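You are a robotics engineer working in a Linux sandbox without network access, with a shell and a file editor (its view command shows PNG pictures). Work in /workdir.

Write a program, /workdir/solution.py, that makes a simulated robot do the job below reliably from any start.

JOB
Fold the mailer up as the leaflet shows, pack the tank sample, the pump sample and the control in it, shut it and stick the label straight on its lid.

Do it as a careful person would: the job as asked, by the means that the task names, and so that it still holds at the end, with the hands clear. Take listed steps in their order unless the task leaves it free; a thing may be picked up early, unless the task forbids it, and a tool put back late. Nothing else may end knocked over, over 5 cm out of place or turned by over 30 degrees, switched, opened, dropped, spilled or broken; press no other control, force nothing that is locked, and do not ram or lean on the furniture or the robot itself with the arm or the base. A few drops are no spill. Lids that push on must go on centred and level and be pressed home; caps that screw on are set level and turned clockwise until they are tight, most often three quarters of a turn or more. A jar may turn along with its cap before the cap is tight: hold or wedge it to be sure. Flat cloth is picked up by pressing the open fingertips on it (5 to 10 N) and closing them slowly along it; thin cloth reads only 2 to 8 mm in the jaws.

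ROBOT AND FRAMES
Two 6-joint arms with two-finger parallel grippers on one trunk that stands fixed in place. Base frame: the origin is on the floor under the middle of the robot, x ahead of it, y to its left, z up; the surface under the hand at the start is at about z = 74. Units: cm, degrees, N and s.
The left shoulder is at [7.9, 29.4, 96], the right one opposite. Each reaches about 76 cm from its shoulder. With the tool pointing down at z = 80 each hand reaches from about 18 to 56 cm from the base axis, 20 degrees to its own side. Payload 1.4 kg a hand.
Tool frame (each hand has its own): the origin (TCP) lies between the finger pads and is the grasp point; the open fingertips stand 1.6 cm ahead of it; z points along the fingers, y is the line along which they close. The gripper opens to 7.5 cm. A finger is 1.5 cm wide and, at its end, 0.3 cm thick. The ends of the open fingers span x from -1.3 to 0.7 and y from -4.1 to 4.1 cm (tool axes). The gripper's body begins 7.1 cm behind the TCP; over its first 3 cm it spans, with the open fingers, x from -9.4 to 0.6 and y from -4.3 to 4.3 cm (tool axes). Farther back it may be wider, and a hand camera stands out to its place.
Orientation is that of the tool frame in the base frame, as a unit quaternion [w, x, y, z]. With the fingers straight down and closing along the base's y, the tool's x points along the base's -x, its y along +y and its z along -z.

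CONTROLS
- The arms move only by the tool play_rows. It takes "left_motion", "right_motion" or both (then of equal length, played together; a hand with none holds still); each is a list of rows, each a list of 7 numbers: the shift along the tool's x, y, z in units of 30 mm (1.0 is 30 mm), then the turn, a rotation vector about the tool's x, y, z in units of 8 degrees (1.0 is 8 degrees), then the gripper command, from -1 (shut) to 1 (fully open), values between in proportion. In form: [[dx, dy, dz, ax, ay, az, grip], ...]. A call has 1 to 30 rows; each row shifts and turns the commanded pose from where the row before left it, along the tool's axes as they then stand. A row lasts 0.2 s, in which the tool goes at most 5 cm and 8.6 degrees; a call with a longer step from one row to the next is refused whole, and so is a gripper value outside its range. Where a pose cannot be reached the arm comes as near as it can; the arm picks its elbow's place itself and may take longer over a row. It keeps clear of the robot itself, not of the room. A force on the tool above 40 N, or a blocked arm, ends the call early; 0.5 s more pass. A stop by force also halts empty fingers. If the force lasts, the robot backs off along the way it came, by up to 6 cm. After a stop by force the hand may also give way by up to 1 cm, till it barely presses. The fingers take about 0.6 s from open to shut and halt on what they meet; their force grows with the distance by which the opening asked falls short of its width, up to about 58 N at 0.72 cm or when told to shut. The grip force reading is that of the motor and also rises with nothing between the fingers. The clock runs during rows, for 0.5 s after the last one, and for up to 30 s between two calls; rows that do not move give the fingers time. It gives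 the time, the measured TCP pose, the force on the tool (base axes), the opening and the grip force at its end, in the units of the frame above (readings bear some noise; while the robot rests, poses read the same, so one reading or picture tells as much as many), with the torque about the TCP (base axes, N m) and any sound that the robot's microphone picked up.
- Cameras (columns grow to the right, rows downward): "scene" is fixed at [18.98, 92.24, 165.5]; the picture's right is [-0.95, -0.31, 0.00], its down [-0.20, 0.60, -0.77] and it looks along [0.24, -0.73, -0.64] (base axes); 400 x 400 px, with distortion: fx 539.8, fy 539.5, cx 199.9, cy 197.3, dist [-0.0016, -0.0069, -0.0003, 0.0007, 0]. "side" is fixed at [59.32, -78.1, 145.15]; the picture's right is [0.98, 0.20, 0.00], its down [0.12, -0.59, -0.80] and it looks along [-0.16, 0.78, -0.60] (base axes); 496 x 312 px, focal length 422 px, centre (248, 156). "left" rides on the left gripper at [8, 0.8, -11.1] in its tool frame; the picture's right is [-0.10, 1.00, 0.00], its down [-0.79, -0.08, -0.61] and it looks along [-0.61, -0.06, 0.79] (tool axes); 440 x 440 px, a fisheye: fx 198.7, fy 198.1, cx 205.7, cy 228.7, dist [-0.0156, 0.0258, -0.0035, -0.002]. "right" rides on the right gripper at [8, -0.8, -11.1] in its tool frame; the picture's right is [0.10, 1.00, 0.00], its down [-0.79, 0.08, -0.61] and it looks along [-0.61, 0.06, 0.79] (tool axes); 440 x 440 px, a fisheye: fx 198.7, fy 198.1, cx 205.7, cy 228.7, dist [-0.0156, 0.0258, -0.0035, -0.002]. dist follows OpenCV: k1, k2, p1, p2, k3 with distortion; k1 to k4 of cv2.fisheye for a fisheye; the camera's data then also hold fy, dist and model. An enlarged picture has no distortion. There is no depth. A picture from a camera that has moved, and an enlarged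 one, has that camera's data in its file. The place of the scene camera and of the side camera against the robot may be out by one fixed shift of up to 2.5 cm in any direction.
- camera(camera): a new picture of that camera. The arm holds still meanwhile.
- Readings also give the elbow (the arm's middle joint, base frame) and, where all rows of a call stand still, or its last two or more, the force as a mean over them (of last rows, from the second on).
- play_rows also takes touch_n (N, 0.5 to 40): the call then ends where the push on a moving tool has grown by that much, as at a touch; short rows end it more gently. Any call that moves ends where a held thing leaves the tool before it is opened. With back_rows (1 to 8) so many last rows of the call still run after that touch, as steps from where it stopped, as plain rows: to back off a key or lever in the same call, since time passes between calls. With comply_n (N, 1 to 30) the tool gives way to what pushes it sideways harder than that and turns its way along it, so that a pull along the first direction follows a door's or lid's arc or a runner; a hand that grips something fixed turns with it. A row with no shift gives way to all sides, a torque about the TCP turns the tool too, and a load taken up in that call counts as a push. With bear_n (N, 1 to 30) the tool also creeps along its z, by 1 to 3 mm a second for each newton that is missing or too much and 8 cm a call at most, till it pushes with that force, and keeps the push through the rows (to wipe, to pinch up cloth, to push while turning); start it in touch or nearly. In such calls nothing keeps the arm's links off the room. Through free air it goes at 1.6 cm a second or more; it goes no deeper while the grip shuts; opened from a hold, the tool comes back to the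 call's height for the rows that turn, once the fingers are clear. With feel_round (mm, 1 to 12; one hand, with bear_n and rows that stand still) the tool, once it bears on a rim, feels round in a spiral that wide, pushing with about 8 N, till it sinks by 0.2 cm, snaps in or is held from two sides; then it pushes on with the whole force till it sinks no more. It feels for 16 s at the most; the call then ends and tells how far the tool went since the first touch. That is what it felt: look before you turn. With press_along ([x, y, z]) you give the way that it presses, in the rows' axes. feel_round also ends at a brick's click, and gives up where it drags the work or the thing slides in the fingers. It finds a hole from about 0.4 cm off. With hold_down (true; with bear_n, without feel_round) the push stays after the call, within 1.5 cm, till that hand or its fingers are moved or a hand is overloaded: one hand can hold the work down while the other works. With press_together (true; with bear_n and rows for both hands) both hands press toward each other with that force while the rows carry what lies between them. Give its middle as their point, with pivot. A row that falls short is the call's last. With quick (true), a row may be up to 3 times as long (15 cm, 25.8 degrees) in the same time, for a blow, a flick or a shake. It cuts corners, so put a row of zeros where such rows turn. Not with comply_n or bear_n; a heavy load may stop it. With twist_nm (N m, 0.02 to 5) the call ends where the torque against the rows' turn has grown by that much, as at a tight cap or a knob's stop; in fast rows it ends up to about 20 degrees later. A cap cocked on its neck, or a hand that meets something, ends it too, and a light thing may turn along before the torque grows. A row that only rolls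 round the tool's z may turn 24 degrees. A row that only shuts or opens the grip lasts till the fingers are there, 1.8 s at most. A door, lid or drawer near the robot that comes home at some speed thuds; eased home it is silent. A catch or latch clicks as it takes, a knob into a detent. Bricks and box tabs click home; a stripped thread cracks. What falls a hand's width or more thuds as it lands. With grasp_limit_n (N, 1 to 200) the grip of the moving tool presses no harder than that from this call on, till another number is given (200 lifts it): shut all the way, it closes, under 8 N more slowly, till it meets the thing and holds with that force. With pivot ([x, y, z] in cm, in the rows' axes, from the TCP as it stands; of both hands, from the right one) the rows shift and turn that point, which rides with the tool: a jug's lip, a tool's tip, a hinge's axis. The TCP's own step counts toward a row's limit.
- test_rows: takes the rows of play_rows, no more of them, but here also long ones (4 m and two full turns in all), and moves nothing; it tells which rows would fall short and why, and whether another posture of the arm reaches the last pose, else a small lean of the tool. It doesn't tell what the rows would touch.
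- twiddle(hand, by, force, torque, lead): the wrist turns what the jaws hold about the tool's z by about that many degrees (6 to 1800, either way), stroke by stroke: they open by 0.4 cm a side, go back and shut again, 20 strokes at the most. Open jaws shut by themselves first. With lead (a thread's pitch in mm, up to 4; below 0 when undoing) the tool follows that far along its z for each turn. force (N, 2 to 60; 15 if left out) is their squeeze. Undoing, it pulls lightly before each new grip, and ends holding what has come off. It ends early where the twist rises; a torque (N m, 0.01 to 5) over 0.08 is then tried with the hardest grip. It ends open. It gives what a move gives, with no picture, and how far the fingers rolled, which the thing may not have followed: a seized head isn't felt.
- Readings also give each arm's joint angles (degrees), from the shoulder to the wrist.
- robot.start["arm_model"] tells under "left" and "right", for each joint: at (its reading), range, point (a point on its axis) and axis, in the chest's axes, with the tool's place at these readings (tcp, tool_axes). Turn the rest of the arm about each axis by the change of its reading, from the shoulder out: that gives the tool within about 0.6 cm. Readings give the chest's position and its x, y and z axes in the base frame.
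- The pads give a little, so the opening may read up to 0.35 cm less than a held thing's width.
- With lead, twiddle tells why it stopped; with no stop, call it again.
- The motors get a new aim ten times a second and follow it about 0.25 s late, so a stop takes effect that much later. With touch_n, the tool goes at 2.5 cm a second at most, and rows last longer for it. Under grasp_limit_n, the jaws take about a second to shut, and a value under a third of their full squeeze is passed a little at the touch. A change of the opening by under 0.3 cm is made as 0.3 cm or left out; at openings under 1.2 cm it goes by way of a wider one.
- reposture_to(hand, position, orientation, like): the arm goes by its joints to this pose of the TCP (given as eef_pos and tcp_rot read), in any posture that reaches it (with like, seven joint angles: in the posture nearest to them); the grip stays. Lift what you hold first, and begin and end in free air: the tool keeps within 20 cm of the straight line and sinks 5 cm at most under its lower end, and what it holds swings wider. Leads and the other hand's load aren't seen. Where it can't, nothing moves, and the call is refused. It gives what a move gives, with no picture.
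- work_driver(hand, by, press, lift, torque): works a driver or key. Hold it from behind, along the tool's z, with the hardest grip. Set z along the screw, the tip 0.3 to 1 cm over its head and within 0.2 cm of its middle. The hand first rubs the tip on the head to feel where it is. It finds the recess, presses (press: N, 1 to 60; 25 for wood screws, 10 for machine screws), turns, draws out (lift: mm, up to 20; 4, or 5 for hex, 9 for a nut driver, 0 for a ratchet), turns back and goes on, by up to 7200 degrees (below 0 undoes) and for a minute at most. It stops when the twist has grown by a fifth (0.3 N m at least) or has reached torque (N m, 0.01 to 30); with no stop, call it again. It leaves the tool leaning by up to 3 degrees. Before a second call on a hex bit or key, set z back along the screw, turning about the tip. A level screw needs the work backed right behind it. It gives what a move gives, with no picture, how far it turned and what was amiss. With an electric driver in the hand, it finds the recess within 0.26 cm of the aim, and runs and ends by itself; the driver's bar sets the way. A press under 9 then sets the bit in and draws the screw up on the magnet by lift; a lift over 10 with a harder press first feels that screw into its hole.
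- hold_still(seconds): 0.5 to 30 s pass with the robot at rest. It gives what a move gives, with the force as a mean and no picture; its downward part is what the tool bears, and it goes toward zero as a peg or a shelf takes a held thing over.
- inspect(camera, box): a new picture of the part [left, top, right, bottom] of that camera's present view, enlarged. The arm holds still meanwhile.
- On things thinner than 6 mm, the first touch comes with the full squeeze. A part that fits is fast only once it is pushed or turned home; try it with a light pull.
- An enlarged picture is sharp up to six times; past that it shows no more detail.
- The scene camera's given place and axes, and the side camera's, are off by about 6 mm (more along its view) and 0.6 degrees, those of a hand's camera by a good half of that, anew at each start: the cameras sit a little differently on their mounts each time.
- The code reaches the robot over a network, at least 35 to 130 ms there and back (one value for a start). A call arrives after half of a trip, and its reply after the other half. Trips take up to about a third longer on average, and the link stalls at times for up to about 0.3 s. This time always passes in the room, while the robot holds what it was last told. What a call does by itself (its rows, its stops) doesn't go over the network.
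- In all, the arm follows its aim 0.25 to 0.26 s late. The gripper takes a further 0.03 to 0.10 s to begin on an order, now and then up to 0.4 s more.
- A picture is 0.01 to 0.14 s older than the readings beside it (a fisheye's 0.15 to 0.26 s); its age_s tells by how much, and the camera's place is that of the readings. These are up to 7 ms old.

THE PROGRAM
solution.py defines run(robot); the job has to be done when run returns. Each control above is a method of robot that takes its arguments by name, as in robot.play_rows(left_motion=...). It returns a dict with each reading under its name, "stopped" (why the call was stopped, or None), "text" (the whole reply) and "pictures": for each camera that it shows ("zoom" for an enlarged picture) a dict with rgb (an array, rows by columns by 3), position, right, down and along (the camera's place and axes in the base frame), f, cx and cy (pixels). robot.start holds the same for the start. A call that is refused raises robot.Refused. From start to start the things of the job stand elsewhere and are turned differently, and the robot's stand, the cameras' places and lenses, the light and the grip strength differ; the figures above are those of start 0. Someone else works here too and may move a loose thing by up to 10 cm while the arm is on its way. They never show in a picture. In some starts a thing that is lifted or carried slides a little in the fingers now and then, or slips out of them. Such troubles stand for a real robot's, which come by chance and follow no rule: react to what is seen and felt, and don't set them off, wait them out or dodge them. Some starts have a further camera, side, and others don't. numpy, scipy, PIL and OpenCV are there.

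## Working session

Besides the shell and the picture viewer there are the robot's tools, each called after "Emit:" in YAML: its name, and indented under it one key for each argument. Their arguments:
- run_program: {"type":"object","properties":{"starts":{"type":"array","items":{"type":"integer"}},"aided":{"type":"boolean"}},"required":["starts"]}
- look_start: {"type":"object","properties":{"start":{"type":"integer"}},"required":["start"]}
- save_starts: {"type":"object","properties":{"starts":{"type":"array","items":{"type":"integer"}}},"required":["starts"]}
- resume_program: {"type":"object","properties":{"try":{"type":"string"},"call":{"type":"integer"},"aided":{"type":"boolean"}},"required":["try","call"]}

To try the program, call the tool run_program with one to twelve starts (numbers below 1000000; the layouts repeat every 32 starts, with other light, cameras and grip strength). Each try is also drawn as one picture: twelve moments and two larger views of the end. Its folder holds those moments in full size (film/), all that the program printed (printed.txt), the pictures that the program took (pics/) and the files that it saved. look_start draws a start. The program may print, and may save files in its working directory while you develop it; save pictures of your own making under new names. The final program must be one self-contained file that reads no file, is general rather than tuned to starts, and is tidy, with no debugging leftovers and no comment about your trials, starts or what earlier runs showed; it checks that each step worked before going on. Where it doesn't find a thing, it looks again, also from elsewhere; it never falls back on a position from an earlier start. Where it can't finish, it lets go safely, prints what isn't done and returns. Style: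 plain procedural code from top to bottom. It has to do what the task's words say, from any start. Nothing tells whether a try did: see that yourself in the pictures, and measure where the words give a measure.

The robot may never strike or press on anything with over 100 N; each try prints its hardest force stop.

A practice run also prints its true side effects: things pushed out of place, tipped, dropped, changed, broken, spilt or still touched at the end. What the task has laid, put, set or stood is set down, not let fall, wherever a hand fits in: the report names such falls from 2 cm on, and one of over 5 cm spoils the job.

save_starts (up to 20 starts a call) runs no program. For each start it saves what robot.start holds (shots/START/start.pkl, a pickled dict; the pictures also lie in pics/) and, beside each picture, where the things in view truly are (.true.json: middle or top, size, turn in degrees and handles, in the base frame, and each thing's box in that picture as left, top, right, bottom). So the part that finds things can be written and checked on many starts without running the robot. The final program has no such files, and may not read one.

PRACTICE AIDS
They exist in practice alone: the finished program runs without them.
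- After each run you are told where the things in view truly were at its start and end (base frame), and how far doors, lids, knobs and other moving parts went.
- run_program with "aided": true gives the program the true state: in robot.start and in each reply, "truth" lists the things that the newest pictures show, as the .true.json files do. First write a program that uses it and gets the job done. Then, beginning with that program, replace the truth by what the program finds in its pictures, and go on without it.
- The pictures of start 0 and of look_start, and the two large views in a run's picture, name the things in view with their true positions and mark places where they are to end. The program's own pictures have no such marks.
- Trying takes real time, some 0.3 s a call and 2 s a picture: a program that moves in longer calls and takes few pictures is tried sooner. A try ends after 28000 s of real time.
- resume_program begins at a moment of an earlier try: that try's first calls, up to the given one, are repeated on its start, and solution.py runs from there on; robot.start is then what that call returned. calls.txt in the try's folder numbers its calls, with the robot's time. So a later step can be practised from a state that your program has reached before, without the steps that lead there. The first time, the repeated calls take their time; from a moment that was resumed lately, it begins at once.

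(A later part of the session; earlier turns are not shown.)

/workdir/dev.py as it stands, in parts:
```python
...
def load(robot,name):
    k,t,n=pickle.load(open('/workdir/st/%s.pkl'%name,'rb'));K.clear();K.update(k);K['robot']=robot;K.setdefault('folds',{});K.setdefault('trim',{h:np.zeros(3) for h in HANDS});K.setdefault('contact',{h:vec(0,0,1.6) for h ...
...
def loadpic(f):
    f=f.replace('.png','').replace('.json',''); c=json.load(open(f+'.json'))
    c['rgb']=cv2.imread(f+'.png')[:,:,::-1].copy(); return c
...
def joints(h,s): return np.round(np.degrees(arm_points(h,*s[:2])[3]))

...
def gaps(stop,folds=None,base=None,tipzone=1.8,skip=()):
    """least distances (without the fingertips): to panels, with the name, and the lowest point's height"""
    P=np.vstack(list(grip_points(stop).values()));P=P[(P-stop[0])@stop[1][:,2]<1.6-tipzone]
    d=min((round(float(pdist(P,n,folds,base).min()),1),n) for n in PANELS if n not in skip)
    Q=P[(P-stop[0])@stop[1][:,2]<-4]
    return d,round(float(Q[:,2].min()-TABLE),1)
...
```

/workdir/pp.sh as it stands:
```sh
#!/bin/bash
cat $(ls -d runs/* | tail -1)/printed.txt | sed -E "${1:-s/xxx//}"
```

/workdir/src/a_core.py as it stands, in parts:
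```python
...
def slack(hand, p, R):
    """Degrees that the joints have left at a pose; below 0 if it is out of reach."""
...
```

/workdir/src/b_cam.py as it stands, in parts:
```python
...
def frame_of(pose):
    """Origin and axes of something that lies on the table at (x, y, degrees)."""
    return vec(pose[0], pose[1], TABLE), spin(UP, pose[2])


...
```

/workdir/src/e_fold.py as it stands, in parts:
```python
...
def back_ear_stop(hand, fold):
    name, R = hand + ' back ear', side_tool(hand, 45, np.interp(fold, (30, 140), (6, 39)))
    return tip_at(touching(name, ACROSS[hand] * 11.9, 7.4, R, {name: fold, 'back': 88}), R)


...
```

```bash
cd /workdir; cat dev.py; cat solution.py; ./pp.sh | cut -c1-260
```

```text
# development helpers: loads the src files into this namespace
import glob,pickle,time,json,os
for _f in sorted(glob.glob('/workdir/src/*.py')): exec(compile(open(_f).read(),_f,'exec'))
np.set_printoptions(precision=2,suppress=True,linewidth=180)
TRUTH={};N=[0]
_call=call
def call(name,**a):
    r=_call(name,**a);N[0]+=1
    for t in r.get('truth',[]) or []: TRUTH[t['name']]=dict(t,n=N[0])
    if 'text' in r and name not in('camera','inspect'):
        ex=[l for l in r['text'].split('\n') if not (l.split(':')[0] in ('t','chest position','chest axes') or l.startswith(('left_','right_')) or 'joints allow' in l or l.startswith('stops so far'))]
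        if ex: print('   !',N[0],' | '.join(ex)[:260])
    return r
def save(name):
    pickle.dump(({k:v for k,v in K.items() if k!='robot'},TRUTH,N[0]),open('/workdir/st/%s.pkl'%name,'wb'));print('saved',name,'at call',N[0])
def load(robot,name):
    k,t,n=pickle.load(open('/workdir/st/%s.pkl'%name,'rb'));K.clear();K.update(k);K['robot']=robot;K.setdefault('folds',{});K.setdefault('trim',{h:np.zeros(3) for h in HANDS});K.setdefault('contact',{h:vec(0,0,1.6) for h in HANDS});K.setdefault('push',{h:np.zeros(3) for h in HANDS});K['push']={h:np.r_[v,np.zeros(3)][:6] for h,v in K['push'].items()};TRUTH.update(t);N[0]=n
def truth_pose():
    t=TRUTH['mailer'];return vec(*t['centre'][:2],t['yaw'])
def angles():
    t=TRUTH['mailer'];last=max(x['n'] for x in TRUTH.values())
    print('   T#%d'%N[0],t['centre'],t['yaw'],t['tilt'],' '.join('%s%s=%.0f'%('' if x['n']==last else '~',x['name'][7:].replace('right ','R').replace('left ','L').replace(' wall','').replace(' ',''),x['now']) for x in TRUTH.values() if 'now' in x and abs(x['now'])>0.9))
def show(tag,h,tip=(0,0,1.6)):
    p,R=where(h);g,G=K['goal'][h];o,M=frame_of(K['pose'])
    print('#%d %s %s t=%.0f tip=%s lag=%s/%.1f F=%s w=%.2f'%(N[0],tag,h,K['last']['t'],M.T@(p+R@vec(*tip)-o),M.T@(p-g),angle_between(R,G),M.T@K['last'][h+'_wrist_force'],width(h)))
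def loadpic(f):
    f=f.replace('.png','').replace('.json',''); c=json.load(open(f+'.json'))
    c['rgb']=cv2.imread(f+'.png')[:,:,::-1].copy(); return c
def zoom(c,P,size):
    k=K['fixviews'][c]; u=project(k,np.asarray(P,float))[0]; s=size/2*k['f'][0]/np.linalg.norm(P-k['p']);H,W=k['rgb'].shape[:2]
    return call('inspect',camera=c,box=[int(max(0,u[0]-s)),int(max(0,u[1]-s)),int(min(W,u[0]+s)),int(min(H,u[1]+s))])['pictures']['zoom']
def tsync(c='scene',size=45):
    """pose from the truth (dev only), through a zoom of a fixed camera"""
    zoom(c,place(0,3,4),size)
    K['pose']=truth_pose()+K['toff'];angles()
def tip(h,f=0):
    p,R=where(h);o,M=frame_of(K['pose']);return M.T@(p+R@vec(0,f*width(h)/2,1.6)-o)
def sh(t,h,f=0):
    p,R=where(h);g,G=K['goal'][h];o,M=frame_of(K['pose'])
    print('#%d %s %s tip=%s lag=%s/%.1f F=%s w=%.2f/%.0fN'%(N[0],t,h[0],tip(h,f),M.T@(p-g),angle_between(R,G),np.round(M.T@K['last'][h+'_wrist_force']),width(h),K['last'][h+'_gripper_force']))

TN={'front':'front wall','back':'back wall','lid':'lid','tuck':'tuck flap'}
for _s in ('left','right'):
    TN.update({_s+' front ear':_s+' front ear',_s+' back ear':_s+' back ear',_s+' outer':_s+' outer wall',_s+' top':_s+' wall top',_s+' inner':_s+' inner wall',_s+' wing':_s+' lid wing'})
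def tfold():
    for k,v in TN.items():
        if 'mailer '+v in TRUTH: K['folds'][k]=TRUTH['mailer '+v]['now']
def ts(show=True):
    """pose and folds from the newest truth"""
    t=TRUTH['mailer'];K['pose']=truth_pose()+K['toff'];tfold()
    if show: angles()
_tsync=tsync
def tsync(c='scene',size=45):
    _tsync(c,size);tfold()
# gripper as points in the tool frame
def _hull(V,n=7):
    V=np.array(V,float);out=[V]
    for i in range(len(V)):
        for j in range(i): out.append(V[i]+(V[j]-V[i])*np.linspace(0,1,2+int(np.linalg.norm(V[j]-V[i])/0.6))[1:-1,None])
    return np.vstack(out)
_F=np.vstack([_hull([(0.65,0,1.6),(-0.55,0,1.6),(0.65,0.2,1.6),(-0.55,0.2,1.6),(0.65,0.73,-1.25),(0.65,0,-1.25),(-3,0,-1.25),(-3,0.4,-1.25)]),
    _hull([(0.65,0.73,-1.25),(0.65,0,-1.25),(-3,0,-1.25),(-3,0.4,-1.25),(0.7,2.6,-5.6),(0.7,0,-7),(0.7,2.6,-7),(-8,0,-7),(-8,1.0,-7)])])
_B=_hull([(x,y,z) for x in(-9.4,0.6) for y in(-4.4,4.4) for z in(-7.1,-10)])
_W=np.array([(-4.4+3.2*cos(a),3.2*sin(a),z) for a in range(0,360,20) for z in np.arange(-10,-25,-0.8)])
_C=np.vstack([vec(8,0,-11.4)+1.5*np.array([unit(v) for v in np.random.default_rng(0).normal(size=(60,3))]),_hull([(8,0,-11.4),(-1.5,0,-14.5)])])
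def grip_points(stop):
    p,R,w=stop
    return {k:p+v@R.T for k,v in dict(fp=_F+(0,w/2,0),fm=(_F+(0,w/2,0))*(1,-1,1),body=_B,wrist=_W,cam=_C).items()}
def clear(stop,folds=None,base=None,limit=0.6):
    """which parts come nearer than limit to which panels"""
    out=[]
    for k,P in grip_points(stop).items():
        d=P[:,2].min()-TABLE
        if d<limit: out.append('%s-table %.1f'%(k,d))
        for n in PANELS:
            o,M=panel_frame(n,folds,base);Q=(P-o)@M;poly=np.array(PANELS[n][3],float)
            e=np.roll(poly,-1,0)-poly;nn=np.column_stack([e[:,1],-e[:,0]])/np.linalg.norm(e,axis=1)[:,None]
            if ((poly.mean(0)-poly)*nn).sum(1).max()>0: nn=-nn
            d2=(Q[:,:2]@nn.T-(poly*nn).sum(1)).max(1);dz=np.abs(Q[:,2])-0.15
            d=np.hypot(np.maximum(d2,0),np.maximum(dz,0)).min()
            if d<limit: out.append('%s-%s %.1f'%(k,n,d))
    return out
def tryrows(paths):
    """test_rows on stops; returns the text"""
    a={}
    for h,st in paths.items():
        p,R,q=K['command'][h];rows=[]
        for s in st:
            b,B,q,_=reading_for(h,s[0],s[1],q)
            rows.append([*(R.T@(b-p)/3).tolist(),*(np.degrees(rotvec(R.T@B))/8).tolist(),float((s[2] if s[2] is not None else 7.5)/7.5*2-1)]);p,R=b,B
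        a[h+'_motion']=rows
    try: return _call('test_rows',**a)['text']
    except K['robot'].Refused as e: return 'refused '+str(e)
def arm_points(h,p,R,w=1.0):
    """sample points of the arm (nominal), with part index"""
    foot=K['arm'][h]['point'][0]
    q0=np.radians([-SIDE[h]*np.degrees(np.arctan2(p[1]-foot[1],p[0]-foot[0])),35,100,30,90,0])
    a,A,q,miss=reading_for(h,p,R,q0);_,_,P,X=forward(h,q)
    L=lambda u,v,n:u+(v-u)*np.linspace(0,1,n)[:,None]
    T=lambda *v:a+A@vec(*v)
    parts=[L(P[2],P[3],8),L(P[3],P[4],3),L(P[4],P[5],3),L(T(-4.4,0,-13),T(-4.4,0,-10),2),
      np.array([T(x,y,-8.6) for x in(-8,-4.4,-0.8) for y in(-3,0,3)]),np.array([T(-1.2,s*(w/2+0.7),-4) for s in(1,-1)]+[T(-4.5,s*(w/2+0.4),-5) for s in(1,-1)]),
      np.array([T(0,s*w/2,0.6) for s in(1,-1)]),L(T(8,0.8*SIDE[h],-11.3),T(2,0,-13),3)]
    return np.vstack(parts),np.concatenate([[i]*len(x) for i,x in enumerate(parts)]),miss,q
_RAD=np.array([4.2,2.9,4.5,4.6,0,0,0,0.7])
def apart(a,b):
    """(planner's margin, true gap between the grippers) for a left and a right stop"""
    A,ia,_,_=arm_points('left',*a[:2]);B,ib,_,_=arm_points('right',*b[:2])
    from scipy.spatial import cKDTree
    P=np.vstack(list(grip_points(a).values()));Q=np.vstack(list(grip_points(b).values()))
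    return round((np.linalg.norm(A[:,None]-B[None],axis=2)-_RAD[ia][:,None]-_RAD[ib][None]).min(),1),round(cKDTree(P).query(Q)[0].min(),1)
def trunk(h,s):
    P,i,_,_=arm_points(h,*s[:2]);return round((np.linalg.norm(np.maximum(np.abs(P-vec(0,0,74))-vec(17.7,70,11),0),axis=1)-_RAD[i])[i>=1].min(),1)
def joints(h,s): return np.round(np.degrees(arm_points(h,*s[:2])[3]))

def st(t='',pic=True,size=44,c='scene',at=None):
    if pic: zoom(c,place(0,2,6) if at is None else at,size)
    angles()
    print('   ',t,*['%s lag=%s/%.1f w=%.2f push=%s'%(h[0],np.round(-lag(h)[:3],1),np.degrees(np.linalg.norm(lag(h)[3:])),width(h),np.round(K['push'][h],1)) for h in HANDS if np.abs(K['push'][h]).max()>0 or np.linalg.norm(lag(h)[:3])>0.4 or width(h)<7])
def lerp(a,b,n): return [tuple(np.array(a)+(np.array(b)-np.array(a))*k/n) for k in range(1,n+1)]
np.set_printoptions(precision=2,suppress=True,linewidth=180,formatter={'float':lambda x:'%g'%round(x+0.0,2)})
def armclear(h,s,folds=None,base=None):
    """least distance from the forearm's and wrist's axes to the panels"""
    P,i,_,_=arm_points(h,*s[:2]);P=P[i<=2];best=(99,'')
    for n in PANELS:
        o,M=panel_frame(n,folds,base);Q=(P-o)@M;poly=np.array(PANELS[n][3],float)
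        d=np.hypot(np.linalg.norm(np.maximum(np.maximum(poly.min(0)-Q[:,:2],Q[:,:2]-poly.max(0)),0),axis=1),Q[:,2]).min()
        best=min(best,(round(float(d),1),n))
    return best
_POLY={}
for _n in PANELS:
    _p=np.array(PANELS[_n][3],float);_e=np.roll(_p,-1,0)-_p;_nn=np.column_stack([_e[:,1],-_e[:,0]])/np.linalg.norm(_e,axis=1)[:,None]
    if ((_p.mean(0)-_p)*_nn).sum(1).max()>0: _nn=-_nn
    _POLY[_n]=(_nn,(_p*_nn).sum(1))
def pdist(P,n,folds=None,base=None):
    o,M=panel_frame(n,folds,base);Q=(P-o)@M;nn,c=_POLY[n]
    return np.hypot(np.maximum((Q[:,:2]@nn.T-c).max(1),0),np.maximum(np.abs(Q[:,2])-0.15,0))
def gaps(stop,folds=None,base=None,tipzone=1.8,skip=()):
    """least distances (without the fingertips): to panels, with the name, and the lowest point's height"""
    P=np.vstack(list(grip_points(stop).values()));P=P[(P-stop[0])@stop[1][:,2]<1.6-tipzone]
    d=min((round(float(pdist(P,n,folds,base).min()),1),n) for n in PANELS if n not in skip)
    Q=P[(P-stop[0])@stop[1][:,2]<-4]
    return d,round(float(Q[:,2].min()-TABLE),1)
def lean_tool(hand,out,front,spin_,base=None):
    axes=frame_of(K['pose'])[1] if base is None else base[1];s=ACROSS[hand]
    R=tool((-s*sin(out)*cos(front),sin(front),-cos(out)*cos(front)),(0,-1,0))
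    return axes@R@spin(UP,s*spin_)

def refit(*cams):
    for c in cams:
        if c in HANDS: look(c)
        else: zoom(c,place(0,2,6),44)
    ts()
import sys; sys.path.insert(0,'/workdir')
from dev import *
def run(robot):
    load(robot,'pried');refit('right')
    raise_walls(vec(41.5,0,-90))
    refit('right','scene');note_grip('left');st('held',False)
    slide('left',vec(41.5,1,-90));refit('right');note_grip('left')
    save('forked')
    crease_front_wall('right');refit('right')
    fold_back_ear('right');refit('right')
    fold_front_ear('right');refit('right','scene');note_grip('left')
    save('earsR2')
    assert K['folds']['right back ear']>70 and K['folds']['right front ear']>70
    raise_side('right');ts()
    save('raisedR2')
    assert K['folds']['right outer']>40
    roll_over('right')
    save('rolledR2')
    set_jaws('right',0.5,push=-8*UP);look('right');st('squeezed',False)
    set_jaws('right',2.5,push=0);look('right');st('open',False)
   T#59 [42.6, -6.8, 74.2] -90.0 0 front=51
   T#74 [42.5, -2.3, 74.2] -91.0 0 Rfrontear=-1 Rwalltop=1 Rinner=1 ~front=50 back=90 ~Rlidwing=1
   T#74 [42.5, -2.3, 74.2] -91.0 0 Rfrontear=-1 Rwalltop=1 Rinner=1 ~front=50 back=90 ~Rlidwing=1
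    held l lag=[0.3 -0.7 0.6]/2.7 w=0.23 push=[0 0 -8 0 0 0] r lag=[0.1 0.1 0]/0.1 w=3.00 push=[0 0 0 0 0 0]
   T#78 [42.1, 1.2, 74.2] -89.0 0 Rfrontear=-1 Rwalltop=1 Rinner=1 ~front=50 back=88 ~Rlidwing=1
saved forked at call 78
   T#82 [43.2, 1.1, 74.1] -87.0 0 Rfrontear=-1 ~Rwalltop=1 ~Rinner=1 front=101 back=90 Lbackear=-3 ~Rlidwing=1 Llidwing=-2
    pressed l lag=[0.3 0 -0.5]/0.5 w=0.23 push=[0 0 -10 0 0 0] r lag=[-2.6 -1.7 -1.7]/6.7 w=0.00 push=[3 0 -9 0 0 0]
   T#85 [43.1, 1.1, 74.2] -88.0 0 Rfrontear=-1 ~Rwalltop=1 ~Rinner=1 front=57 back=90 Louter=1 Lbackear=-2 ~Rlidwing=1 Llidwing=-1
   T#90 [42.7, 1.5, 74.2] -89.0 0 ~Rfrontear=-1 Rwalltop=1 Rinner=1 ~front=57 Rbackear=70 back=89
    ear l lag=[0.2 0.2 -0.5]/0.7 w=0.23 push=[0 0 -10 0 0 0] r lag=[2 -2.3 0.2]/6.4 w=0.00 push=[2.2 1.2 0 0 0 0]
   T#93 [42.2, 1.8, 74.2] -92.0 0 ~Rfrontear=-1 Rwalltop=1 Rinner=1 ~front=57 Rbackear=38 back=88 Lbackear=4 Rlidwing=-1 Llidwing=2
   T#98 [43.5, 1.3, 74.2] -85.0 0 Rfrontear=1 ~Rinner=1 front=98 ~Rbackear=38 back=90 Lbackear=-5 ~Rlidwing=-1 Llidwing=-2
    ear l lag=[0.3 0.3 -0.5]/0.7 w=0.23 push=[0 0 -10 0 0 0] r lag=[-1 -0.3 -0.2]/2.2 w=2.18 push=[0.1 1.5 0 0 0 0]
   T#102 [43.3, 1.4, 74.2] -87.0 0 Rinner=1 ~front=98 ~Rbackear=38 back=90 Lbackear=-3 ~Rlidwing=-1 Llidwing=-1
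saved earsR2 at call 102
Traceback (most recent call last):
  File "solution.py", line 13, in run
    assert K['folds']['right back ear']>70 and K['folds']['right front ear']>70
           ^^^^^^^^^^^^^^^^^^^^^^^^^^^^^^^^^^^^^^^^^^^^^^^^^^^^^^^^^^^^^^^^^^^^
AssertionError
```

```bash
cd /workdir; ls runs/083_start29/pics runs/083_start29/film; cat runs/083_start29/calls.txt | tail -30 | cut -c1-200; cat pics.sh mont.py
```

```text
runs/083_start29/film:
00_87s.png
01_92s.png
02_99s.png
03_106s.png
04_112s.png
05_121s.png
06_140s.png
07_148s.png
08_159s.png
09_167s.png
10_178s.png
11_182s.png

runs/083_start29/pics:
077_right.json
077_right.png
096_right.json
096_right.png
097_zoom.json
097_zoom.png
102_right.json
102_right.png
107_right.json
107_right.png
110_right.json
110_right.png
117_right.json
117_right.png
120_right.json
120_right.png
127_right.json
127_right.png
130_right.json
130_right.png
131_zoom.json
131_zoom.png
73 124.3 s camera
74 124.4 s inspect
75 125.4 s play_rows
76 126.4 s play_rows
77 127.6 s play_rows
78 127.7 s camera
79 130.7 s play_rows
80 133.3 s play_rows
81 139.9 s play_rows
82 140.0 s camera
83 142.4 s play_rows
84 143.5 s play_rows
85 143.6 s camera
86 147.9 s play_rows
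87 150.6 s play_rows
88 152.2 s play_rows
89 158.6 s play_rows
90 158.7 s camera
91 161.3 s play_rows
92 162.3 s play_rows
93 162.4 s camera
94 167.5 s play_rows
95 169.7 s play_rows
96 171.7 s play_rows
97 178.3 s play_rows
98 178.4 s camera
99 180.8 s play_rows
100 182.1 s play_rows
101 182.2 s camera
102 182.3 s inspect
#!/bin/bash
# usage: pics.sh cols scale [pattern] [rundir]
d=${4:-$(ls -d runs/* | tail -1)}
python3 mont.py v/a.png $1 $2 $(ls $d/pics/*.png | grep -v 000_ | grep -E "${3:-.}")
import sys,cv2,numpy as np
def mont(files,out,cols=2,scale=1.0,label=True):
    ims=[cv2.imread(f) if isinstance(f,str) else f for f in files]
    ims=[cv2.resize(i,None,fx=scale,fy=scale,interpolation=cv2.INTER_CUBIC) for i in ims]
    h=max(i.shape[0] for i in ims);w=max(i.shape[1] for i in ims)
    rows=(len(ims)+cols-1)//cols
    M=np.zeros((rows*h,cols*w,3),np.uint8)
    for k,i in enumerate(ims):
        if label and isinstance(files[k],str):
            i=i.copy();cv2.putText(i,'/'.join(files[k].split('/')[-3:]).replace('pics/','').replace('.png',''),(3,12),0,0.42,(0,255,255),1)
        M[(k//cols)*h:(k//cols)*h+i.shape[0],(k%cols)*w:(k%cols)*w+i.shape[1]]=i
    cv2.imwrite(out,M)
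if __name__=='__main__':
    mont(sys.argv[4:],sys.argv[1],int(sys.argv[2]),float(sys.argv[3]))
```

```bash
cd /workdir; cat src/b_cam.py src/c_survey.py; cat old_fold_v1.py | sed -n 1,400p | grep -n "creased" 
```

```text
# ---------------------------------------------------------------- cameras

def view_of(picture):
    """A picture with its camera as a place and a matrix of the axes right, down and along."""
    u, _, v = np.linalg.svd(np.column_stack([picture['right'], picture['down'], picture['along']]))
    return dict(rgb=picture['rgb'], p=np.array(picture['position'], float), R=u @ v,
                f=vec(picture['f'], picture.get('fy', picture['f'])), c=vec(picture['cx'], picture['cy']) - 0.5,
                fisheye=picture['dist'] if picture.get('model') == 'fisheye' else None)


def project(view, points):
    X = (np.atleast_2d(points) - view['p']) @ view['R']
    if view['fisheye'] is None:
        return X[:, :2] / np.maximum(X[:, 2:], 1e-3) * view['f'] + view['c']
    k = view['fisheye']
    r = np.hypot(X[:, 0], X[:, 1]) + 1e-9
    t = np.minimum(np.arctan2(r, X[:, 2]), 1.45)
    s = t * t
    return X[:, :2] * (t * (1 + s * (k[0] + s * (k[1] + s * (k[2] + s * k[3])))) / r)[:, None] * view['f'] + view['c']


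def rays(view, pixels):
    m = (np.atleast_2d(pixels) - view['c']) / view['f']
    r = np.linalg.norm(m, axis=1) + 1e-9
    t = np.arctan(r)
    if view['fisheye'] is not None:
        k, t = view['fisheye'], r
        for _ in range(5):
            s = np.minimum(t * t, 2.1)
            t = r / (1 + s * (k[0] + s * (k[1] + s * (k[2] + s * k[3]))))
    return np.column_stack([m * (np.sin(t) / r)[:, None], np.cos(t)]) @ view['R'].T


def on_level(view, pixels, z):
    d = rays(view, pixels)
    return view['p'] + d * ((z - view['p'][2]) / np.minimum(d[:, 2], -1e-3))[:, None]


def in_picture(view, pixels):
    h, w = view['rgb'].shape[:2]
    inside = (pixels[:, 0] > 3) & (pixels[:, 0] < w - 4) & (pixels[:, 1] > 3) & (pixels[:, 1] < h - 4)
    if view['fisheye'] is not None:
        inside &= np.linalg.norm((pixels - view['c']) / view['f'], axis=1) < 1.07
    return inside


def nudged(view, x):
    """The view with its camera shifted by x[:3] and turned by x[3:]."""
    return dict(view, p=view['p'] + x[:3], R=turn(x[3:]) @ view['R'])


def hand_view(hand, picture):
    """A hand camera's picture with the readings and the camera's given place in the tool frame."""
    view = view_of(picture)
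    p, R, q = reading(hand)
    view.update(hand=hand, reading=(p, R, q), width=width(hand), mount=(R.T @ (view['p'] - p), R.T @ view['R']))
    return placed(view)


def placed(view, error=None):
    """A hand camera's view, put where the calibration says that the camera is."""
    e = K['error'][view['hand']] if error is None else error
    p, R = true_pose(view['hand'], *view['reading'], e)
    return dict(view, p=p + R @ (view['mount'][0] + e[18:21]), R=R @ turn(e[21:24]) @ view['mount'][1], tool=(p, R))


def look(camera):
    picture = call('camera', camera=camera)['pictures'][camera]
    if camera in HANDS:
        return hand_view(camera, picture)
    return nudged(view_of(picture), K['fixed'].get(camera, np.zeros(6)))


def blueness(rgb):
    f = rgb.astype(np.float32)
    return cv2.GaussianBlur(f[..., 2] - f[..., 0], (0, 0), 0.6)


def sample(image, pixels):
    return map_coordinates(image, [pixels[..., 1], pixels[..., 0]], order=1, mode='nearest')


def find_steps(image, pixels, normals, reach):
    """The strongest fall of the image along each normal: its place, its height and the value before it."""
    s = np.arange(-reach - 3, reach + 3.01, 0.5)
    profile = sample(image, pixels[:, None] + s[None, :, None] * normals[:, None])
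    fall, s = (profile[:, :-4] - profile[:, 4:])[:, 4:-4], s[6:-6]
    k = np.clip(np.argmax(fall * (1 - 0.3 * (s / reach) ** 2), 1), 1, len(s) - 2)
    i = np.arange(len(pixels))
    a, b, c = fall[i, k - 1], fall[i, k], fall[i, k + 1]
    offset = s[k] + 0.25 * np.clip((a - c) / np.minimum(a - 2 * b + c, -1e-3), -1, 1)
    return pixels + offset[:, None] * normals, b, profile[i, k + 1]


def picture_normals(view, points, tangents, outward):
    """Pixels of edge points and the edges' normals in the picture, toward the side of `outward`."""
    u = project(view, points)
    t = project(view, points + 0.05 * tangents) - u
    n = np.column_stack([t[:, 1], -t[:, 0]]) / (np.linalg.norm(t, axis=1)[:, None] + 1e-9)
    return u, n * np.where(((project(view, points + 0.05 * outward) - u) * n).sum(1) < 0, -1, 1)[:, None]


# ---------------------------------------------------------------- the flat blank and calibration

# Half of the blank's outline, in runs, in the mailer's frame: x across, y toward the lid.
OUTLINE = [[(1.0, -10.87), (8.53, -10.87)],
           [(8.53, -10.7), (10.67, -10.53), (13.2, -9.07), (13.2, -5.78)],
           [(13.4, -5.25), (14.69, -5.25)], [(14.69, -4.85), (20.88, -4.53), (20.88, -1.0)],
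           [(20.88, 1.0), (20.88, 4.53), (14.69, 4.85)], [(14.69, 5.25), (13.4, 5.25)],
           [(13.2, 5.78), (13.2, 9.07), (10.67, 10.53), (9.2, 10.65)],
           [(8.9, 11.45), (9.95, 12.1), (11.0, 13.1), (11.9, 14.25), (12.6, 15.35), (12.6, 18.41), (7.77, 20.2)],
           [(7.27, 20.9), (7.27, 23.7), (7.1, 24.55), (6.62, 25.28), (5.9, 25.76), (5.07, 25.93), (0.0, 25.93)]]
CARD = 0.3


def blank_edges():
    points, normals = [], []
    for run_ in OUTLINE:
        for a, b in zip(np.array(run_[:-1]), np.array(run_[1:])):
            length = np.linalg.norm(b - a)
            d, count = (b - a) / length, max(1, int((length - 0.4) / 0.5))
            for f in (np.arange(count) + 0.5) / count:
                p = a + d * (0.2 + f * (length - 0.4))
                points += [(s * p[0], p[1], CARD) for s in (1, -1)]
                normals += [(s * d[1], -d[0], 0) for s in (1, -1)]
    return np.array(points), np.array(normals)


def frame_of(pose):
    """Origin and axes of something that lies on the table at (x, y, degrees)."""
    return vec(pose[0], pose[1], TABLE), spin(UP, pose[2])


def fit_camera_to_blank(view, pose, reaches):
    """Move the camera till the blank's outline fits: the view, the fit's weight matrix and the edge points used."""
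    origin, axes = frame_of(pose)
    points, normals = blank_edges()
    points, normals = origin + points @ axes.T, normals @ axes.T
    blue, bright = blueness(view['rgb']), view['rgb'].max(2).astype(np.float32)
    x = np.zeros(6)
    for reach in reaches:
        u, n = picture_normals(nudged(view, x), points, np.cross(normals, UP), normals)
        found, fall, before = find_steps(blue, u, n, reach)
        good = (fall > np.maximum(10, 0.3 * before)) & (before > 15) & in_picture(view, found)
        good &= sample(bright, found + 3 * n) > 0.5 * sample(bright, found - 2.5 * n)
        fit = least_squares(lambda x: np.r_[((project(nudged(view, x), points[good]) - found[good]) * n[good]).sum(1),
                                            x[:3] / 4, x[3:] / 0.2], x, loss='cauchy', f_scale=max(0.4, reach / 5))
        x = fit.x
    count = int((np.abs(fit.fun[:-6]) < 0.7).sum())
    return nudged(view, x), fit.jac.T @ fit.jac / 0.6 ** 2, count if count > 0.8 * good.sum() else 0


# A finger's outline as its own camera sees it, from the pad's plane outward.
FINGER = np.array([[0.7, 2.6, -5.6], [0.62, 0.73, -1.25], [0.62, 0.2, 1.55], [0.62, 0, 1.6], [-0.55, 0, 1.6], [-2.9, 0, -1.2]])
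FINGER_BIAS = vec(0, 0.07, 0.13)


def fingertip_shift(views):
    """By how much the camera's given place is off, judged at the open fingertips in several pictures."""
    points, tangents, outward = [], [], []
    for a, b, parts, side in ((0, 1, np.linspace(0.3, 0.9, 8), 1), (1, 2, np.linspace(0.15, 0.85, 8), 1),
                              (3, 4, np.linspace(0.35, 0.75, 3), -1), (4, 5, np.linspace(0.15, 0.9, 8), -1)):
        for f in parts:
            for s in (1, -1):
                points.append((FINGER[a] + (FINGER[b] - FINGER[a]) * f + vec(0, views[0]['width'] / 2, 0)) * (1, s, 1))
                tangents.append(unit(FINGER[b] - FINGER[a]) * (1, s, 1))
                outward.append(vec(0, s * side, 0))
    points, tangents, outward = np.array(points), np.array(tangents), np.array(outward)
    view = dict(views[0], p=views[0]['mount'][0], R=views[0]['mount'][1])
    dark = -cv2.GaussianBlur(np.mean([v['rgb'].max(2) for v in views], 0).astype(np.float32), (0, 0), 0.6)
    x = np.zeros(6)
    for reach in (9, 6, 3, 2):
        u, n = picture_normals(nudged(view, x), points, tangents, outward)
        found, fall, _ = find_steps(dark, u, n, reach)
        good = fall > 10
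        fit = least_squares(lambda x: np.r_[((project(nudged(view, x), points[good]) - found[good]) * n[good]).sum(1),
                                            x[:3] * 0.7, x[3:] * 50], x, loss='cauchy', f_scale=max(0.4, reach / 4))
        x = fit.x
    if (np.abs(fit.fun[:-6]) < 0.6).sum() < 0.6 * len(points):
        return None
    return x[:3] + cross(x[3:], vec(0, 0, 1.6) - view['p']) - FINGER_BIAS


def sight_blank(view, reaches):
    """Keep where a hand camera stands against the flat blank, for the calibration."""
    fitted, weight, count = fit_camera_to_blank(view, K['pose'], reaches)
    if count < 70:
        return False
    origin, axes = frame_of(K['pose'])
    spread = np.linalg.inv(weight) + np.diag([0.08 ** 2] * 3 + [0.0025 ** 2] * 3)
    K['sights'].append(dict(view=dict(view, rgb=None), p=axes.T @ (fitted['p'] - origin), R=axes.T @ fitted['R'],
                            weight=np.linalg.cholesky(np.linalg.inv(spread)).T, lie=K['lie']))
    return True


def calibrate():
    """Fit both arms' errors and each lie of the blank to all sightings."""
    lies = sorted({s['lie'] for s in K['sights']})
    K['lies'][K['lie']] = K['pose']
    x = np.r_[np.concatenate([(K['error'][hand] - ERROR_MEAN) / ERROR_SPREAD for hand in HANDS]),
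              np.concatenate([K['lies'][lie] for lie in lies])]

    def sight_misfit(x, sight):
        k, j = 24 * HANDS.index(sight['view']['hand']), 48 + 3 * lies.index(sight['lie'])
        view = placed(sight['view'], ERROR_MEAN + ERROR_SPREAD * x[k:k + 24])
        origin, axes = frame_of(x[j:j + 3])
        return sight['weight'] @ np.r_[origin + axes @ sight['p'] - view['p'], rotvec(axes @ sight['R'] @ view['R'].T)]

    for _ in range(3):
        rows, values = [np.eye(48, len(x))], [x[:48]]
        for k, hand in enumerate(HANDS):
            if K['tips'].get(hand) is not None:
                lever = vec(0, 0, 1.6) - K['mount'][hand]
                row = np.zeros((3, len(x)))
                row[:, 24 * k + 18:24 * k + 24] = np.hstack([np.eye(3), np.cross(np.eye(3), lever).T]) * ERROR_SPREAD[18:]
                rows.append(row / 0.06)
                values.append((row @ x - K['tips'][hand]) / 0.06)
        for sight in K['sights']:
            k, j = 24 * HANDS.index(sight['view']['hand']), 48 + 3 * lies.index(sight['lie'])
            value, row = sight_misfit(x, sight), np.zeros((6, len(x)))
            for i in [*range(k, k + 24), *range(j, j + 3)]:
                row[:, i] = (sight_misfit(x + 1e-3 * np.eye(1, len(x), i)[0], sight) - value) / 1e-3
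            sight['misfit'] = np.linalg.norm(value)
            trust = 1.0 if len(K['sights']) < 5 else min(1, (5 / max(sight['misfit'], 1e-6)) ** 0.5)
            rows.append(row * trust)
            values.append(value * trust)
        x = x - np.linalg.lstsq(np.vstack(rows), np.concatenate(values), rcond=None)[0]
    for k, hand in enumerate(HANDS):
        K['error'][hand] = ERROR_MEAN + ERROR_SPREAD * x[24 * k:24 * k + 24]
        K['goal'][hand] = true_pose(hand, *K['command'][hand])
    for k, lie in enumerate(lies):
        K['lies'][lie] = x[48 + 3 * k:51 + 3 * k]
    K['pose'] = K['lies'][K['lie']]


# ---------------------------------------------------------------- finding the blank

def blue_score(rgb):
    """1 where a picture shows blue card, -1 where it shows something else, 0 where it is too dark to tell."""
    f = cv2.GaussianBlur(rgb.astype(np.float32), (0, 0), 0.8)
    tint = (f[..., 2] - f[..., 0]) / (f[..., 2] + f[..., 0] + 20)
    score = np.clip((tint - 0.13) / 0.06, -1, 1)
    return np.where((score < 0) & (f.max(2) < 55), 0, score).astype(np.float32)


def table_map(view, image, z=TABLE):
    """An image of a view laid onto a level plane: rows along x from 0, columns along y from -60, 0.5 cm apart."""
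    x, y = np.mgrid[0:100:0.5, -60:70:0.5]
    points = np.column_stack([x.ravel(), y.ravel(), np.full(x.size, z)])
    u = project(view, points)
    seen = in_picture(view, u) & ((points - view['p']) @ view['R'][:, 2] > 0)
    return (sample(image, u) * seen).reshape(x.shape).astype(np.float32)


def search_blank(views, yaws):
    """The pose at which the blank's shape fits the blue in the views best, and the share of it that they show."""
    blue = np.clip(sum(table_map(view, blue_score(view['rgb'])) for view in views), -1, 1)
    half = np.array([p for run_ in OUTLINE for p in run_])
    outline = np.vstack([half, half[::-1] * (-1, 1)])
    best = (-np.inf, None)
    for yaw in yaws:
        shape = np.zeros((121, 121), np.float32)
        cv2.fillPoly(shape, [np.int32(np.round((outline @ spin(UP, yaw)[:2, :2].T * 2 + 60)[:, ::-1]))], 1)
        scores = cv2.filter2D(blue, -1, 2 * shape - cv2.dilate(shape, np.ones((9, 9))), borderType=cv2.BORDER_CONSTANT)
        i, j = np.unravel_index(np.argmax(scores), scores.shape)
        if scores[i, j] / shape.sum() > best[0]:
            best = scores[i, j] / shape.sum(), vec(i / 2, j / 2 - 60, wrap(yaw))
    return best[1], best[0]


def aimed_at_blank(view):
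    """The view moved over the table till the blank shows where it is taken to lie."""
    seen, _ = search_blank([view], K['pose'][2] + np.arange(-12, 13, 3))
    (a, A), (b, B) = frame_of(seen), frame_of(K['pose'])
    return dict(view, p=b + B @ A.T @ (view['p'] - a), R=B @ A.T @ view['R'])


def within_reach(hand, p, R, room=6):
    """The place nearest to p, toward the hand's shoulder, at which the tool can stand like this."""
    toward = unit(vec(14, 30 * SIDE[hand], p[2]) - p)
    return next((p + toward * d for d in range(0, 30, 2) if slack(hand, p + toward * d, R) > room), None)


def parking(hand):
    return vec(26, 40 * SIDE[hand], 98), tool(-UP, (-1, 0.3 * SIDE[hand], 0)), OPEN


def survey(hand):
    """Look at the flat blank from several sides, to learn where the hand truly is."""
    side, views = SIDE[hand], []
    for ahead, inward, azimuth, height in ((0.1, 0.1, 170, 17), (0.7, 0.1, 180, 12), (0.5, 0.7, 130, 12), (0, 0.9, 90, 12),
                                           (0, 0.1, 95, 13), (0.3, 0.4, 215, 12)):
        R = tool((ahead, -side * inward, -1), (cos(azimuth), side * sin(azimuth), 0))
        origin, axes = frame_of(K['pose'])
        p = within_reach(hand, origin + 3 * axes[:, 1] + vec(-3, 3 * side, height), R)
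        if p is None or not move(hand, p, R, OPEN, rest=1):
            continue
        views.append(look(hand))
        K['mount'][hand] = views[0]['mount'][0]
        if sight_blank(aimed_at_blank(views[-1]), (16, 10, 6, 3, 2)):
            calibrate()
    K['tips'][hand] = fingertip_shift(views)
    calibrate()
145:    tipped, creased = (-3, 28, 68, 0, 0, 25, 6.4), (-2, 15, 142, 46, 12, 14, 4.6)
156:    together(lerp(tipped, creased, 6), speed=2, turning=6, rest=DWELL);look('right');st('creased',False)
157:    together(lerp(creased, nearly, 4) + lerp(nearly, down, 2), speed=2, turning=6, rest=1)
```

```bash
cd /workdir; python3 mont.py v/a.png 3 1.2 runs/083_start29/pics/{102,107,110,117}_right.png runs/083_start29/film/{06_140s,08_159s}.png; python3 -c "
import cv2;print(cv2.imread('v/a.png').shape)"
```

```text
(1056, 2304, 3)
```

View /workdir/v/a.png

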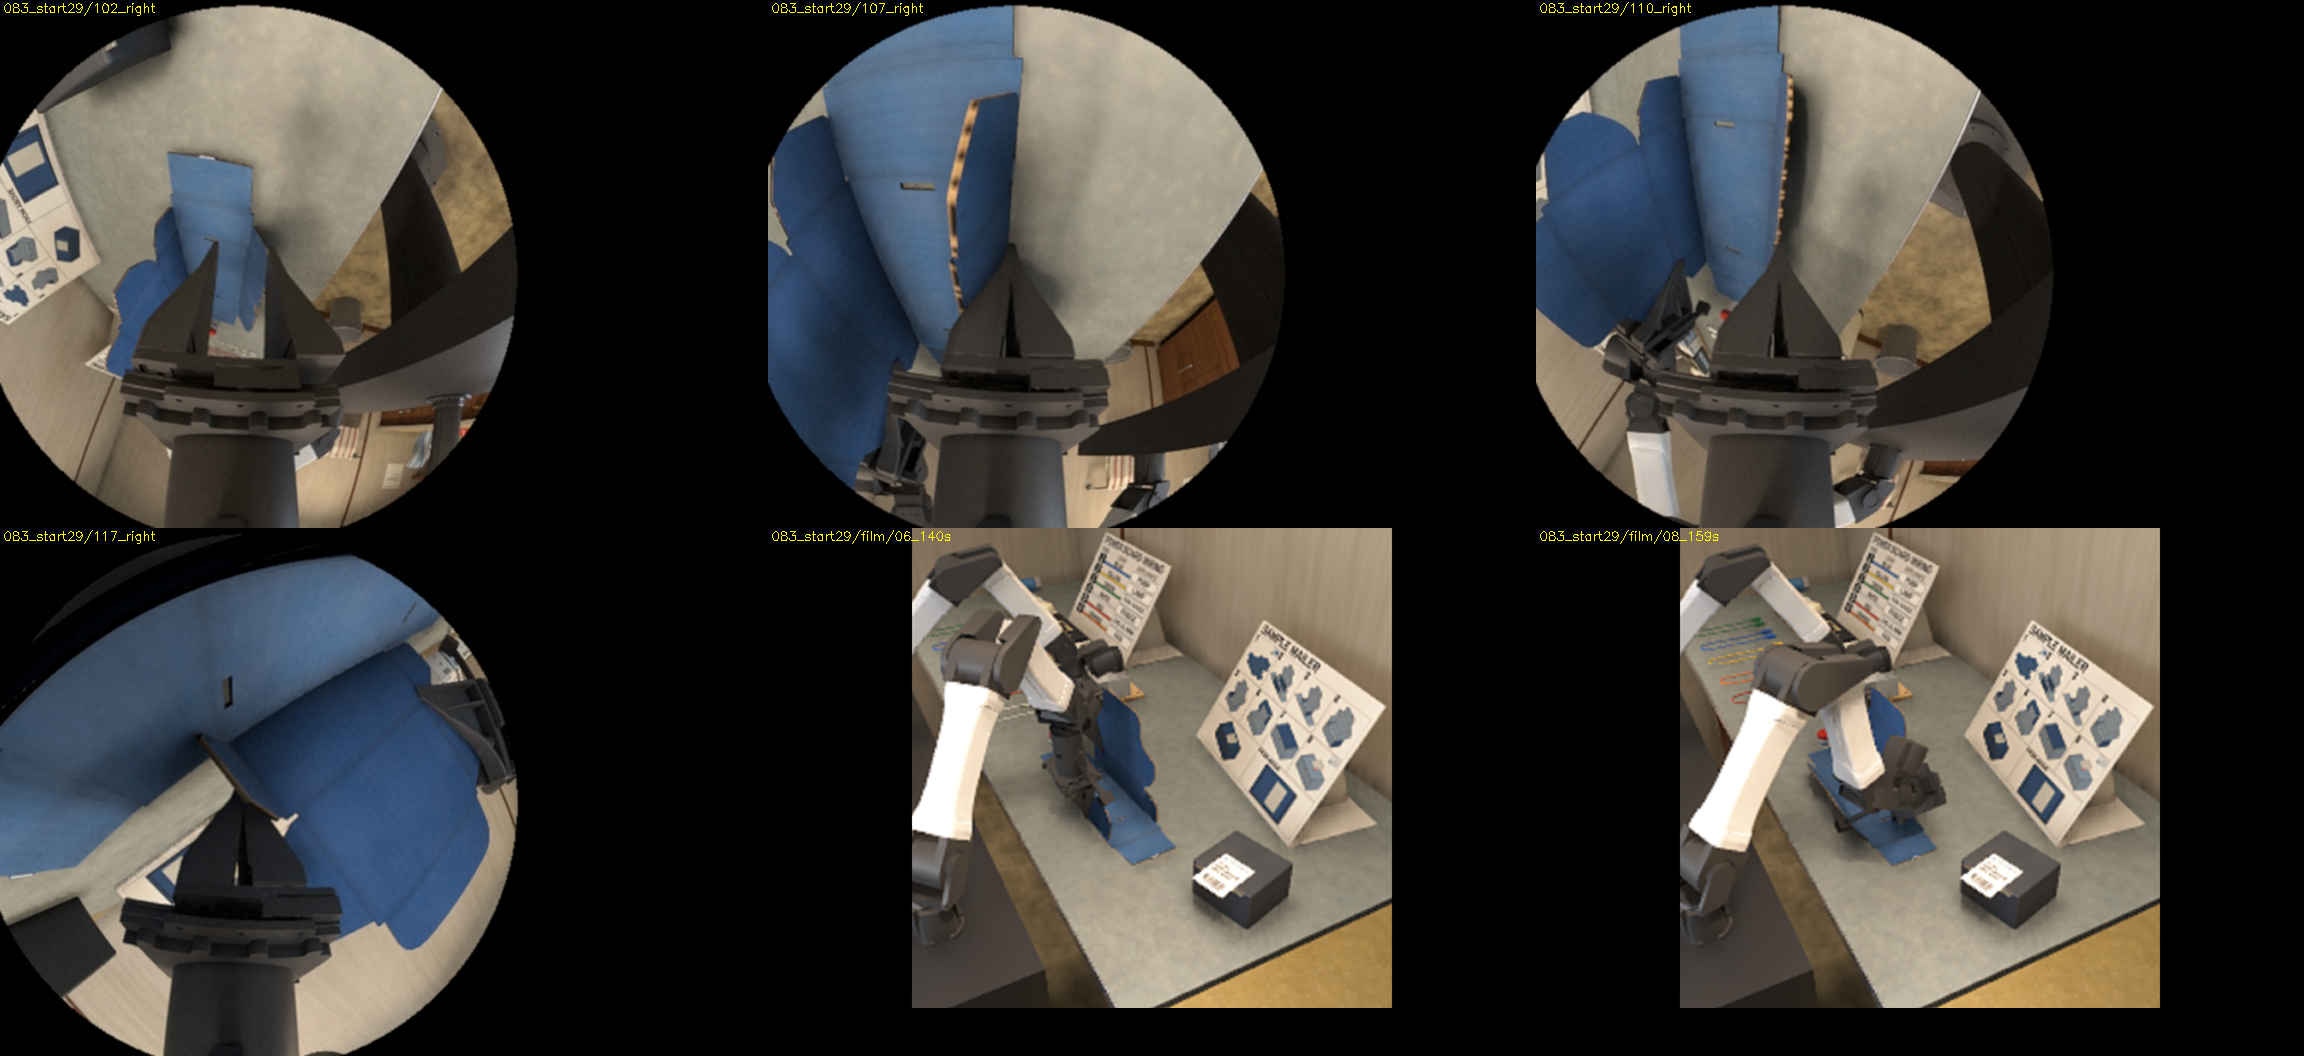

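```bash
cd /workdir; cat > t.py <<'E'
from dev import *
load(None,'earsR2')
K['pose']=vec(43.1,1.1,-88)+K['toff']
o,M=frame_of(K['pose'])
for f in (-25,0,30,50,70,100,125,154):
    p,R,w=back_ear_stop('right',f)
    print(f,M.T@(p+1.6*R[:,2]-o),M.T@R[:,2],round(slack('right',p,R)),joints('right',(p,R,w)),gaps((p,R,w),{'right back ear':f,'back':88,'front':57}))
p=p+vec(2,-2.3,0.2)
print(M.T@(p+1.6*R[:,2]-o))
c=loadpic('runs/083_start29/pics/117_right');print({k:v for k,v in c.items() if k!='rgb'})
E
python3 t.py; grep -h -A1 "backear" runs/08[0-2]*/printed.txt | cut -c1-200 | head -30
```

```text
-25 [10.84 8.26 2.29] [-0.7 0.1 -0.7] 37 [9 57 79 24 47 16] ((0.1, 'right back ear'), 5.0)
0 [11.9 6.29 2.36] [-0.7 0.1 -0.7] 36 [8 53 86 21 46 15] ((0.2, 'right back ear'), 5.1)
30 [11.85 4.22 2.43] [-0.7 0.1 -0.7] 36 [9 50 94 17 46 15] ((0.5, 'right back ear'), 5.1)
50 [11.25 3.09 2.47] [-0.69 0.21 -0.69] 39 [10 44 107 1 49 22] ((0.7, 'right back ear'), 5.1)
70 [10.24 2.23 2.5] [-0.67 0.31 -0.67] 42 [12 39 118 -14 52 29] ((0.9, 'right back ear'), 4.9)
100 [8.27 1.79 2.52] [-0.63 0.45 -0.63] 35 [17 37 128 -34 60 39] ((0.8, 'right wing'), 4.6)
125 [6.8 2.23 2.5] [-0.58 0.57 -0.58] 30 [21 38 133 -47 68 45] ((0.9, 'right wing'), 4.2)
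154 [5.62 3.3 2.47] [-0.55 0.63 -0.55] 30 [24 39 133 -52 74 48] ((0.4, 'right wing'), 3.9)
[7.98 5.23 2.67]
{'position': [33.51, -8.97, 79.88], 'right': [-0.096, 0.7573, 0.6459], 'down': [0.1019, -0.6381, 0.7632], 'along': [0.9902, 0.1391, -0.0159], 'f': 198.7, 'cx': 205.7, 'cy': 228.7, 'fy': 198.1, 'dist': [-0.0156, 0.0258, -0.0035, -0.002], 'model': 'fisheye', 'age_s': 0.183}
   T#67 [39.9, -2.7, 80.2] -60.0 24 Router=3 Rwalltop=11 ~Rinner=9 front=69 back=-1 Lbackear=4 lid=-1 Llidwing=1
    clamped l lag=[0.6 0.7 -0.1]/1.1 w=0.23 push=[0 0 0 0 0 0] r lag=[0 -0.5 -0.4]/1.9 w=0.20 push=[0 0 0 0 0 0]
   T#70 [38.8, -3.8, 82.3] -76.0 43 Rfrontear=-7 Rwalltop=1 ~Rinner=9 front=139 back=16 Louter=-2 Lbackear=3 Llidwing=2
    creased l lag=[1 0.9 -0.2]/1.8 w=0.23 push=[0 0 0 0 0 0] r lag=[-0.8 -0.4 -0.1]/1.4 w=0.23 push=[0 0 0 0 0 0]
--
   T#84 [42.8, -4.4, 74.2] -88.0 0 Rfrontear=-1 Rwalltop=1 ~Rinner=1 ~front=81 Rbackear=145 back=89 ~Lfrontear=-1 Lbackear=-3 Rlidwing=-3 Llidwing=-1
    ear l lag=[0.2 -0.6 0.6]/2.3 w=0.23 push=[0 0 -8 0 0 0] r lag=[0.5 -0.5 0.1]/1.6 w=0.00 push=[2.3 1.1 0 0 0 0]
   T#87 [42.7, -4.4, 74.2] -88.0 0 Rfrontear=-1 Rwalltop=1 Rinner=1 ~front=81 Rbackear=84 ~back=89 ~Lfrontear=-1 Lbackear=-2 Rlidwing=-1
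   T#90 [43.0, -4.2, 74.2] -88.0 0 Rfrontear=8 Rwalltop=1 ~Rinner=1 ~front=81 Rbackear=84 back=89 Lbackear=-2 ~Rlidwing=-1 Llidwing=-1
    ear100 l lag=[0.3 -0.5 0.6]/2.2 w=0.23 push=[0 0 -8 0 0 0] r lag=[-2.2 -1 -0.4]/5.5 w=4.95 push=[0 1.5 0 0 0 0]
   T#92 [43.2, -4.2, 74.2] -87.0 0 Rfrontear=2 ~Rwalltop=1 ~Rinner=1 front=106 Rbackear=84 back=89 Lbackear=-3 ~Rlidwing=-1 Llidwing=-2
    ear l lag=[0.3 -0.4 0.6]/2.3 w=0.23 push=[0 0 -8 0 0 0] r lag=[-1.2 -0.4 -0.2]/2.7 w=2.08 push=[0 1.5 0 0 0 0]
   T#95 [43.3, -4.2, 74.2] -87.0 0 Rwalltop=1 ~Rinner=1 ~front=106 ~Rbackear=84 back=90 Lbackear=-4 ~Rlidwing=-1 Llidwing=-2
   T#95 [43.3, -4.2, 74.2] -87.0 0 Rwalltop=1 ~Rinner=1 ~front=106 ~Rbackear=84 back=90 Lbackear=-4 ~Rlidwing=-1 Llidwing=-2
    ears l lag=[0.4 -0.5 0.6]/2.1 w=0.23 push=[0 0 -8 0 0 0] r lag=[-0.2 0.2 -0.3]/0.9 w=4.19 push=[0 0 0 0 0 0]
--
   T#84 [42.8, -4.5, 74.2] -88.0 0 Rfrontear=-1 Rwalltop=1 ~Rinner=1 ~front=81 Rbackear=146 back=89 ~Lfrontear=-1 Lbackear=-3 Rlidwing=-3 Llidwing=-1
    ear l lag=[0.2 -0.6 0.6]/2.2 w=0.23 push=[0 0 -8 0 0 0] r lag=[0.5 -0.5 0.1]/1.8 w=0.00 push=[2.3 1.1 0 0 0 0]
   T#87 [42.8, -4.4, 74.2] -88.0 0 Rfrontear=-1 Rwalltop=1 Rinner=1 ~front=81 Rbackear=84 ~back=89 ~Lfrontear=-1 Lbackear=-3 Rlidwing=-1
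saved bearR2 at call 87
   T#90 [42.8, -4.4, 74.2] -88.0 1 Rfrontear=30 Rwalltop=1 Rinner=1 ~front=81 Rbackear=84 back=90 ~Lfrontear=-1 Lbackear=-3 ~Rlidwing=-1 Llidwing=-1
    ear50 l lag=[0.2 -0.6 0.6]/2.1 w=0.23 push=[0 0 -8 0 0 0] r lag=[-0.7 -0.3 -0.3]/1.4 w=0.00 push=[1.5 0 0 0 0 0]
   T#92 [44.2, -3.4, 74.2] -87.0 0 Rfrontear=33 Rwalltop=1 Rinner=1 ~front=81 ~Rbackear=84 back=92 Lbackear=-2 ~Rlidwing=-1
    ear100 l lag=[1.1 0.2 0.6]/3.4 w=0.23 push=[0 0 -8 0 0 0] r lag=[-1.5 -1.5 -0.1]/4.9 w=5.35 push=[0 1.5 0 0 0 0]
   T#95 [44.5, -2.9, 74.2] -89.0 0 Rfrontear=15 Rwalltop=1 Rinner=1 ~front=81 Rbackear=84 back=92 ~Rlidwing=-1
    ear l lag=[1.5 0.6 0.6]/4.2 w=0.23 push=[0 0 -8 0 0 0] r lag=[-1 -2.2 -0.2]/5.4 w=2.31 push=[0 1.5 0 0 0 0]
   T#98 [44.5, -3.4, 74.2] -87.0 0 Rfrontear=14 Rwalltop=1 Rinner=1 ~front=81 ~Rbackear=84 back=92 Lbackear=-3 ~Rlidwing=-1 Llidwing=-2
   T#98 [44.5, -3.4, 74.2] -87.0 0 Rfrontear=14 Rwalltop=1 Rinner=1 ~front=81 ~Rbackear=84 back=92 Lbackear=-3 ~Rlidwing=-1 Llidwing=-2
    ears l lag=[1.2 0.3 0.6]/3.6 w=0.23 push=[0 0 -8 0 0 0] r lag=[-0.1 0.1 -0.2]/0.8 w=5.02 push=[0 0 0 0 0 0]
--
```

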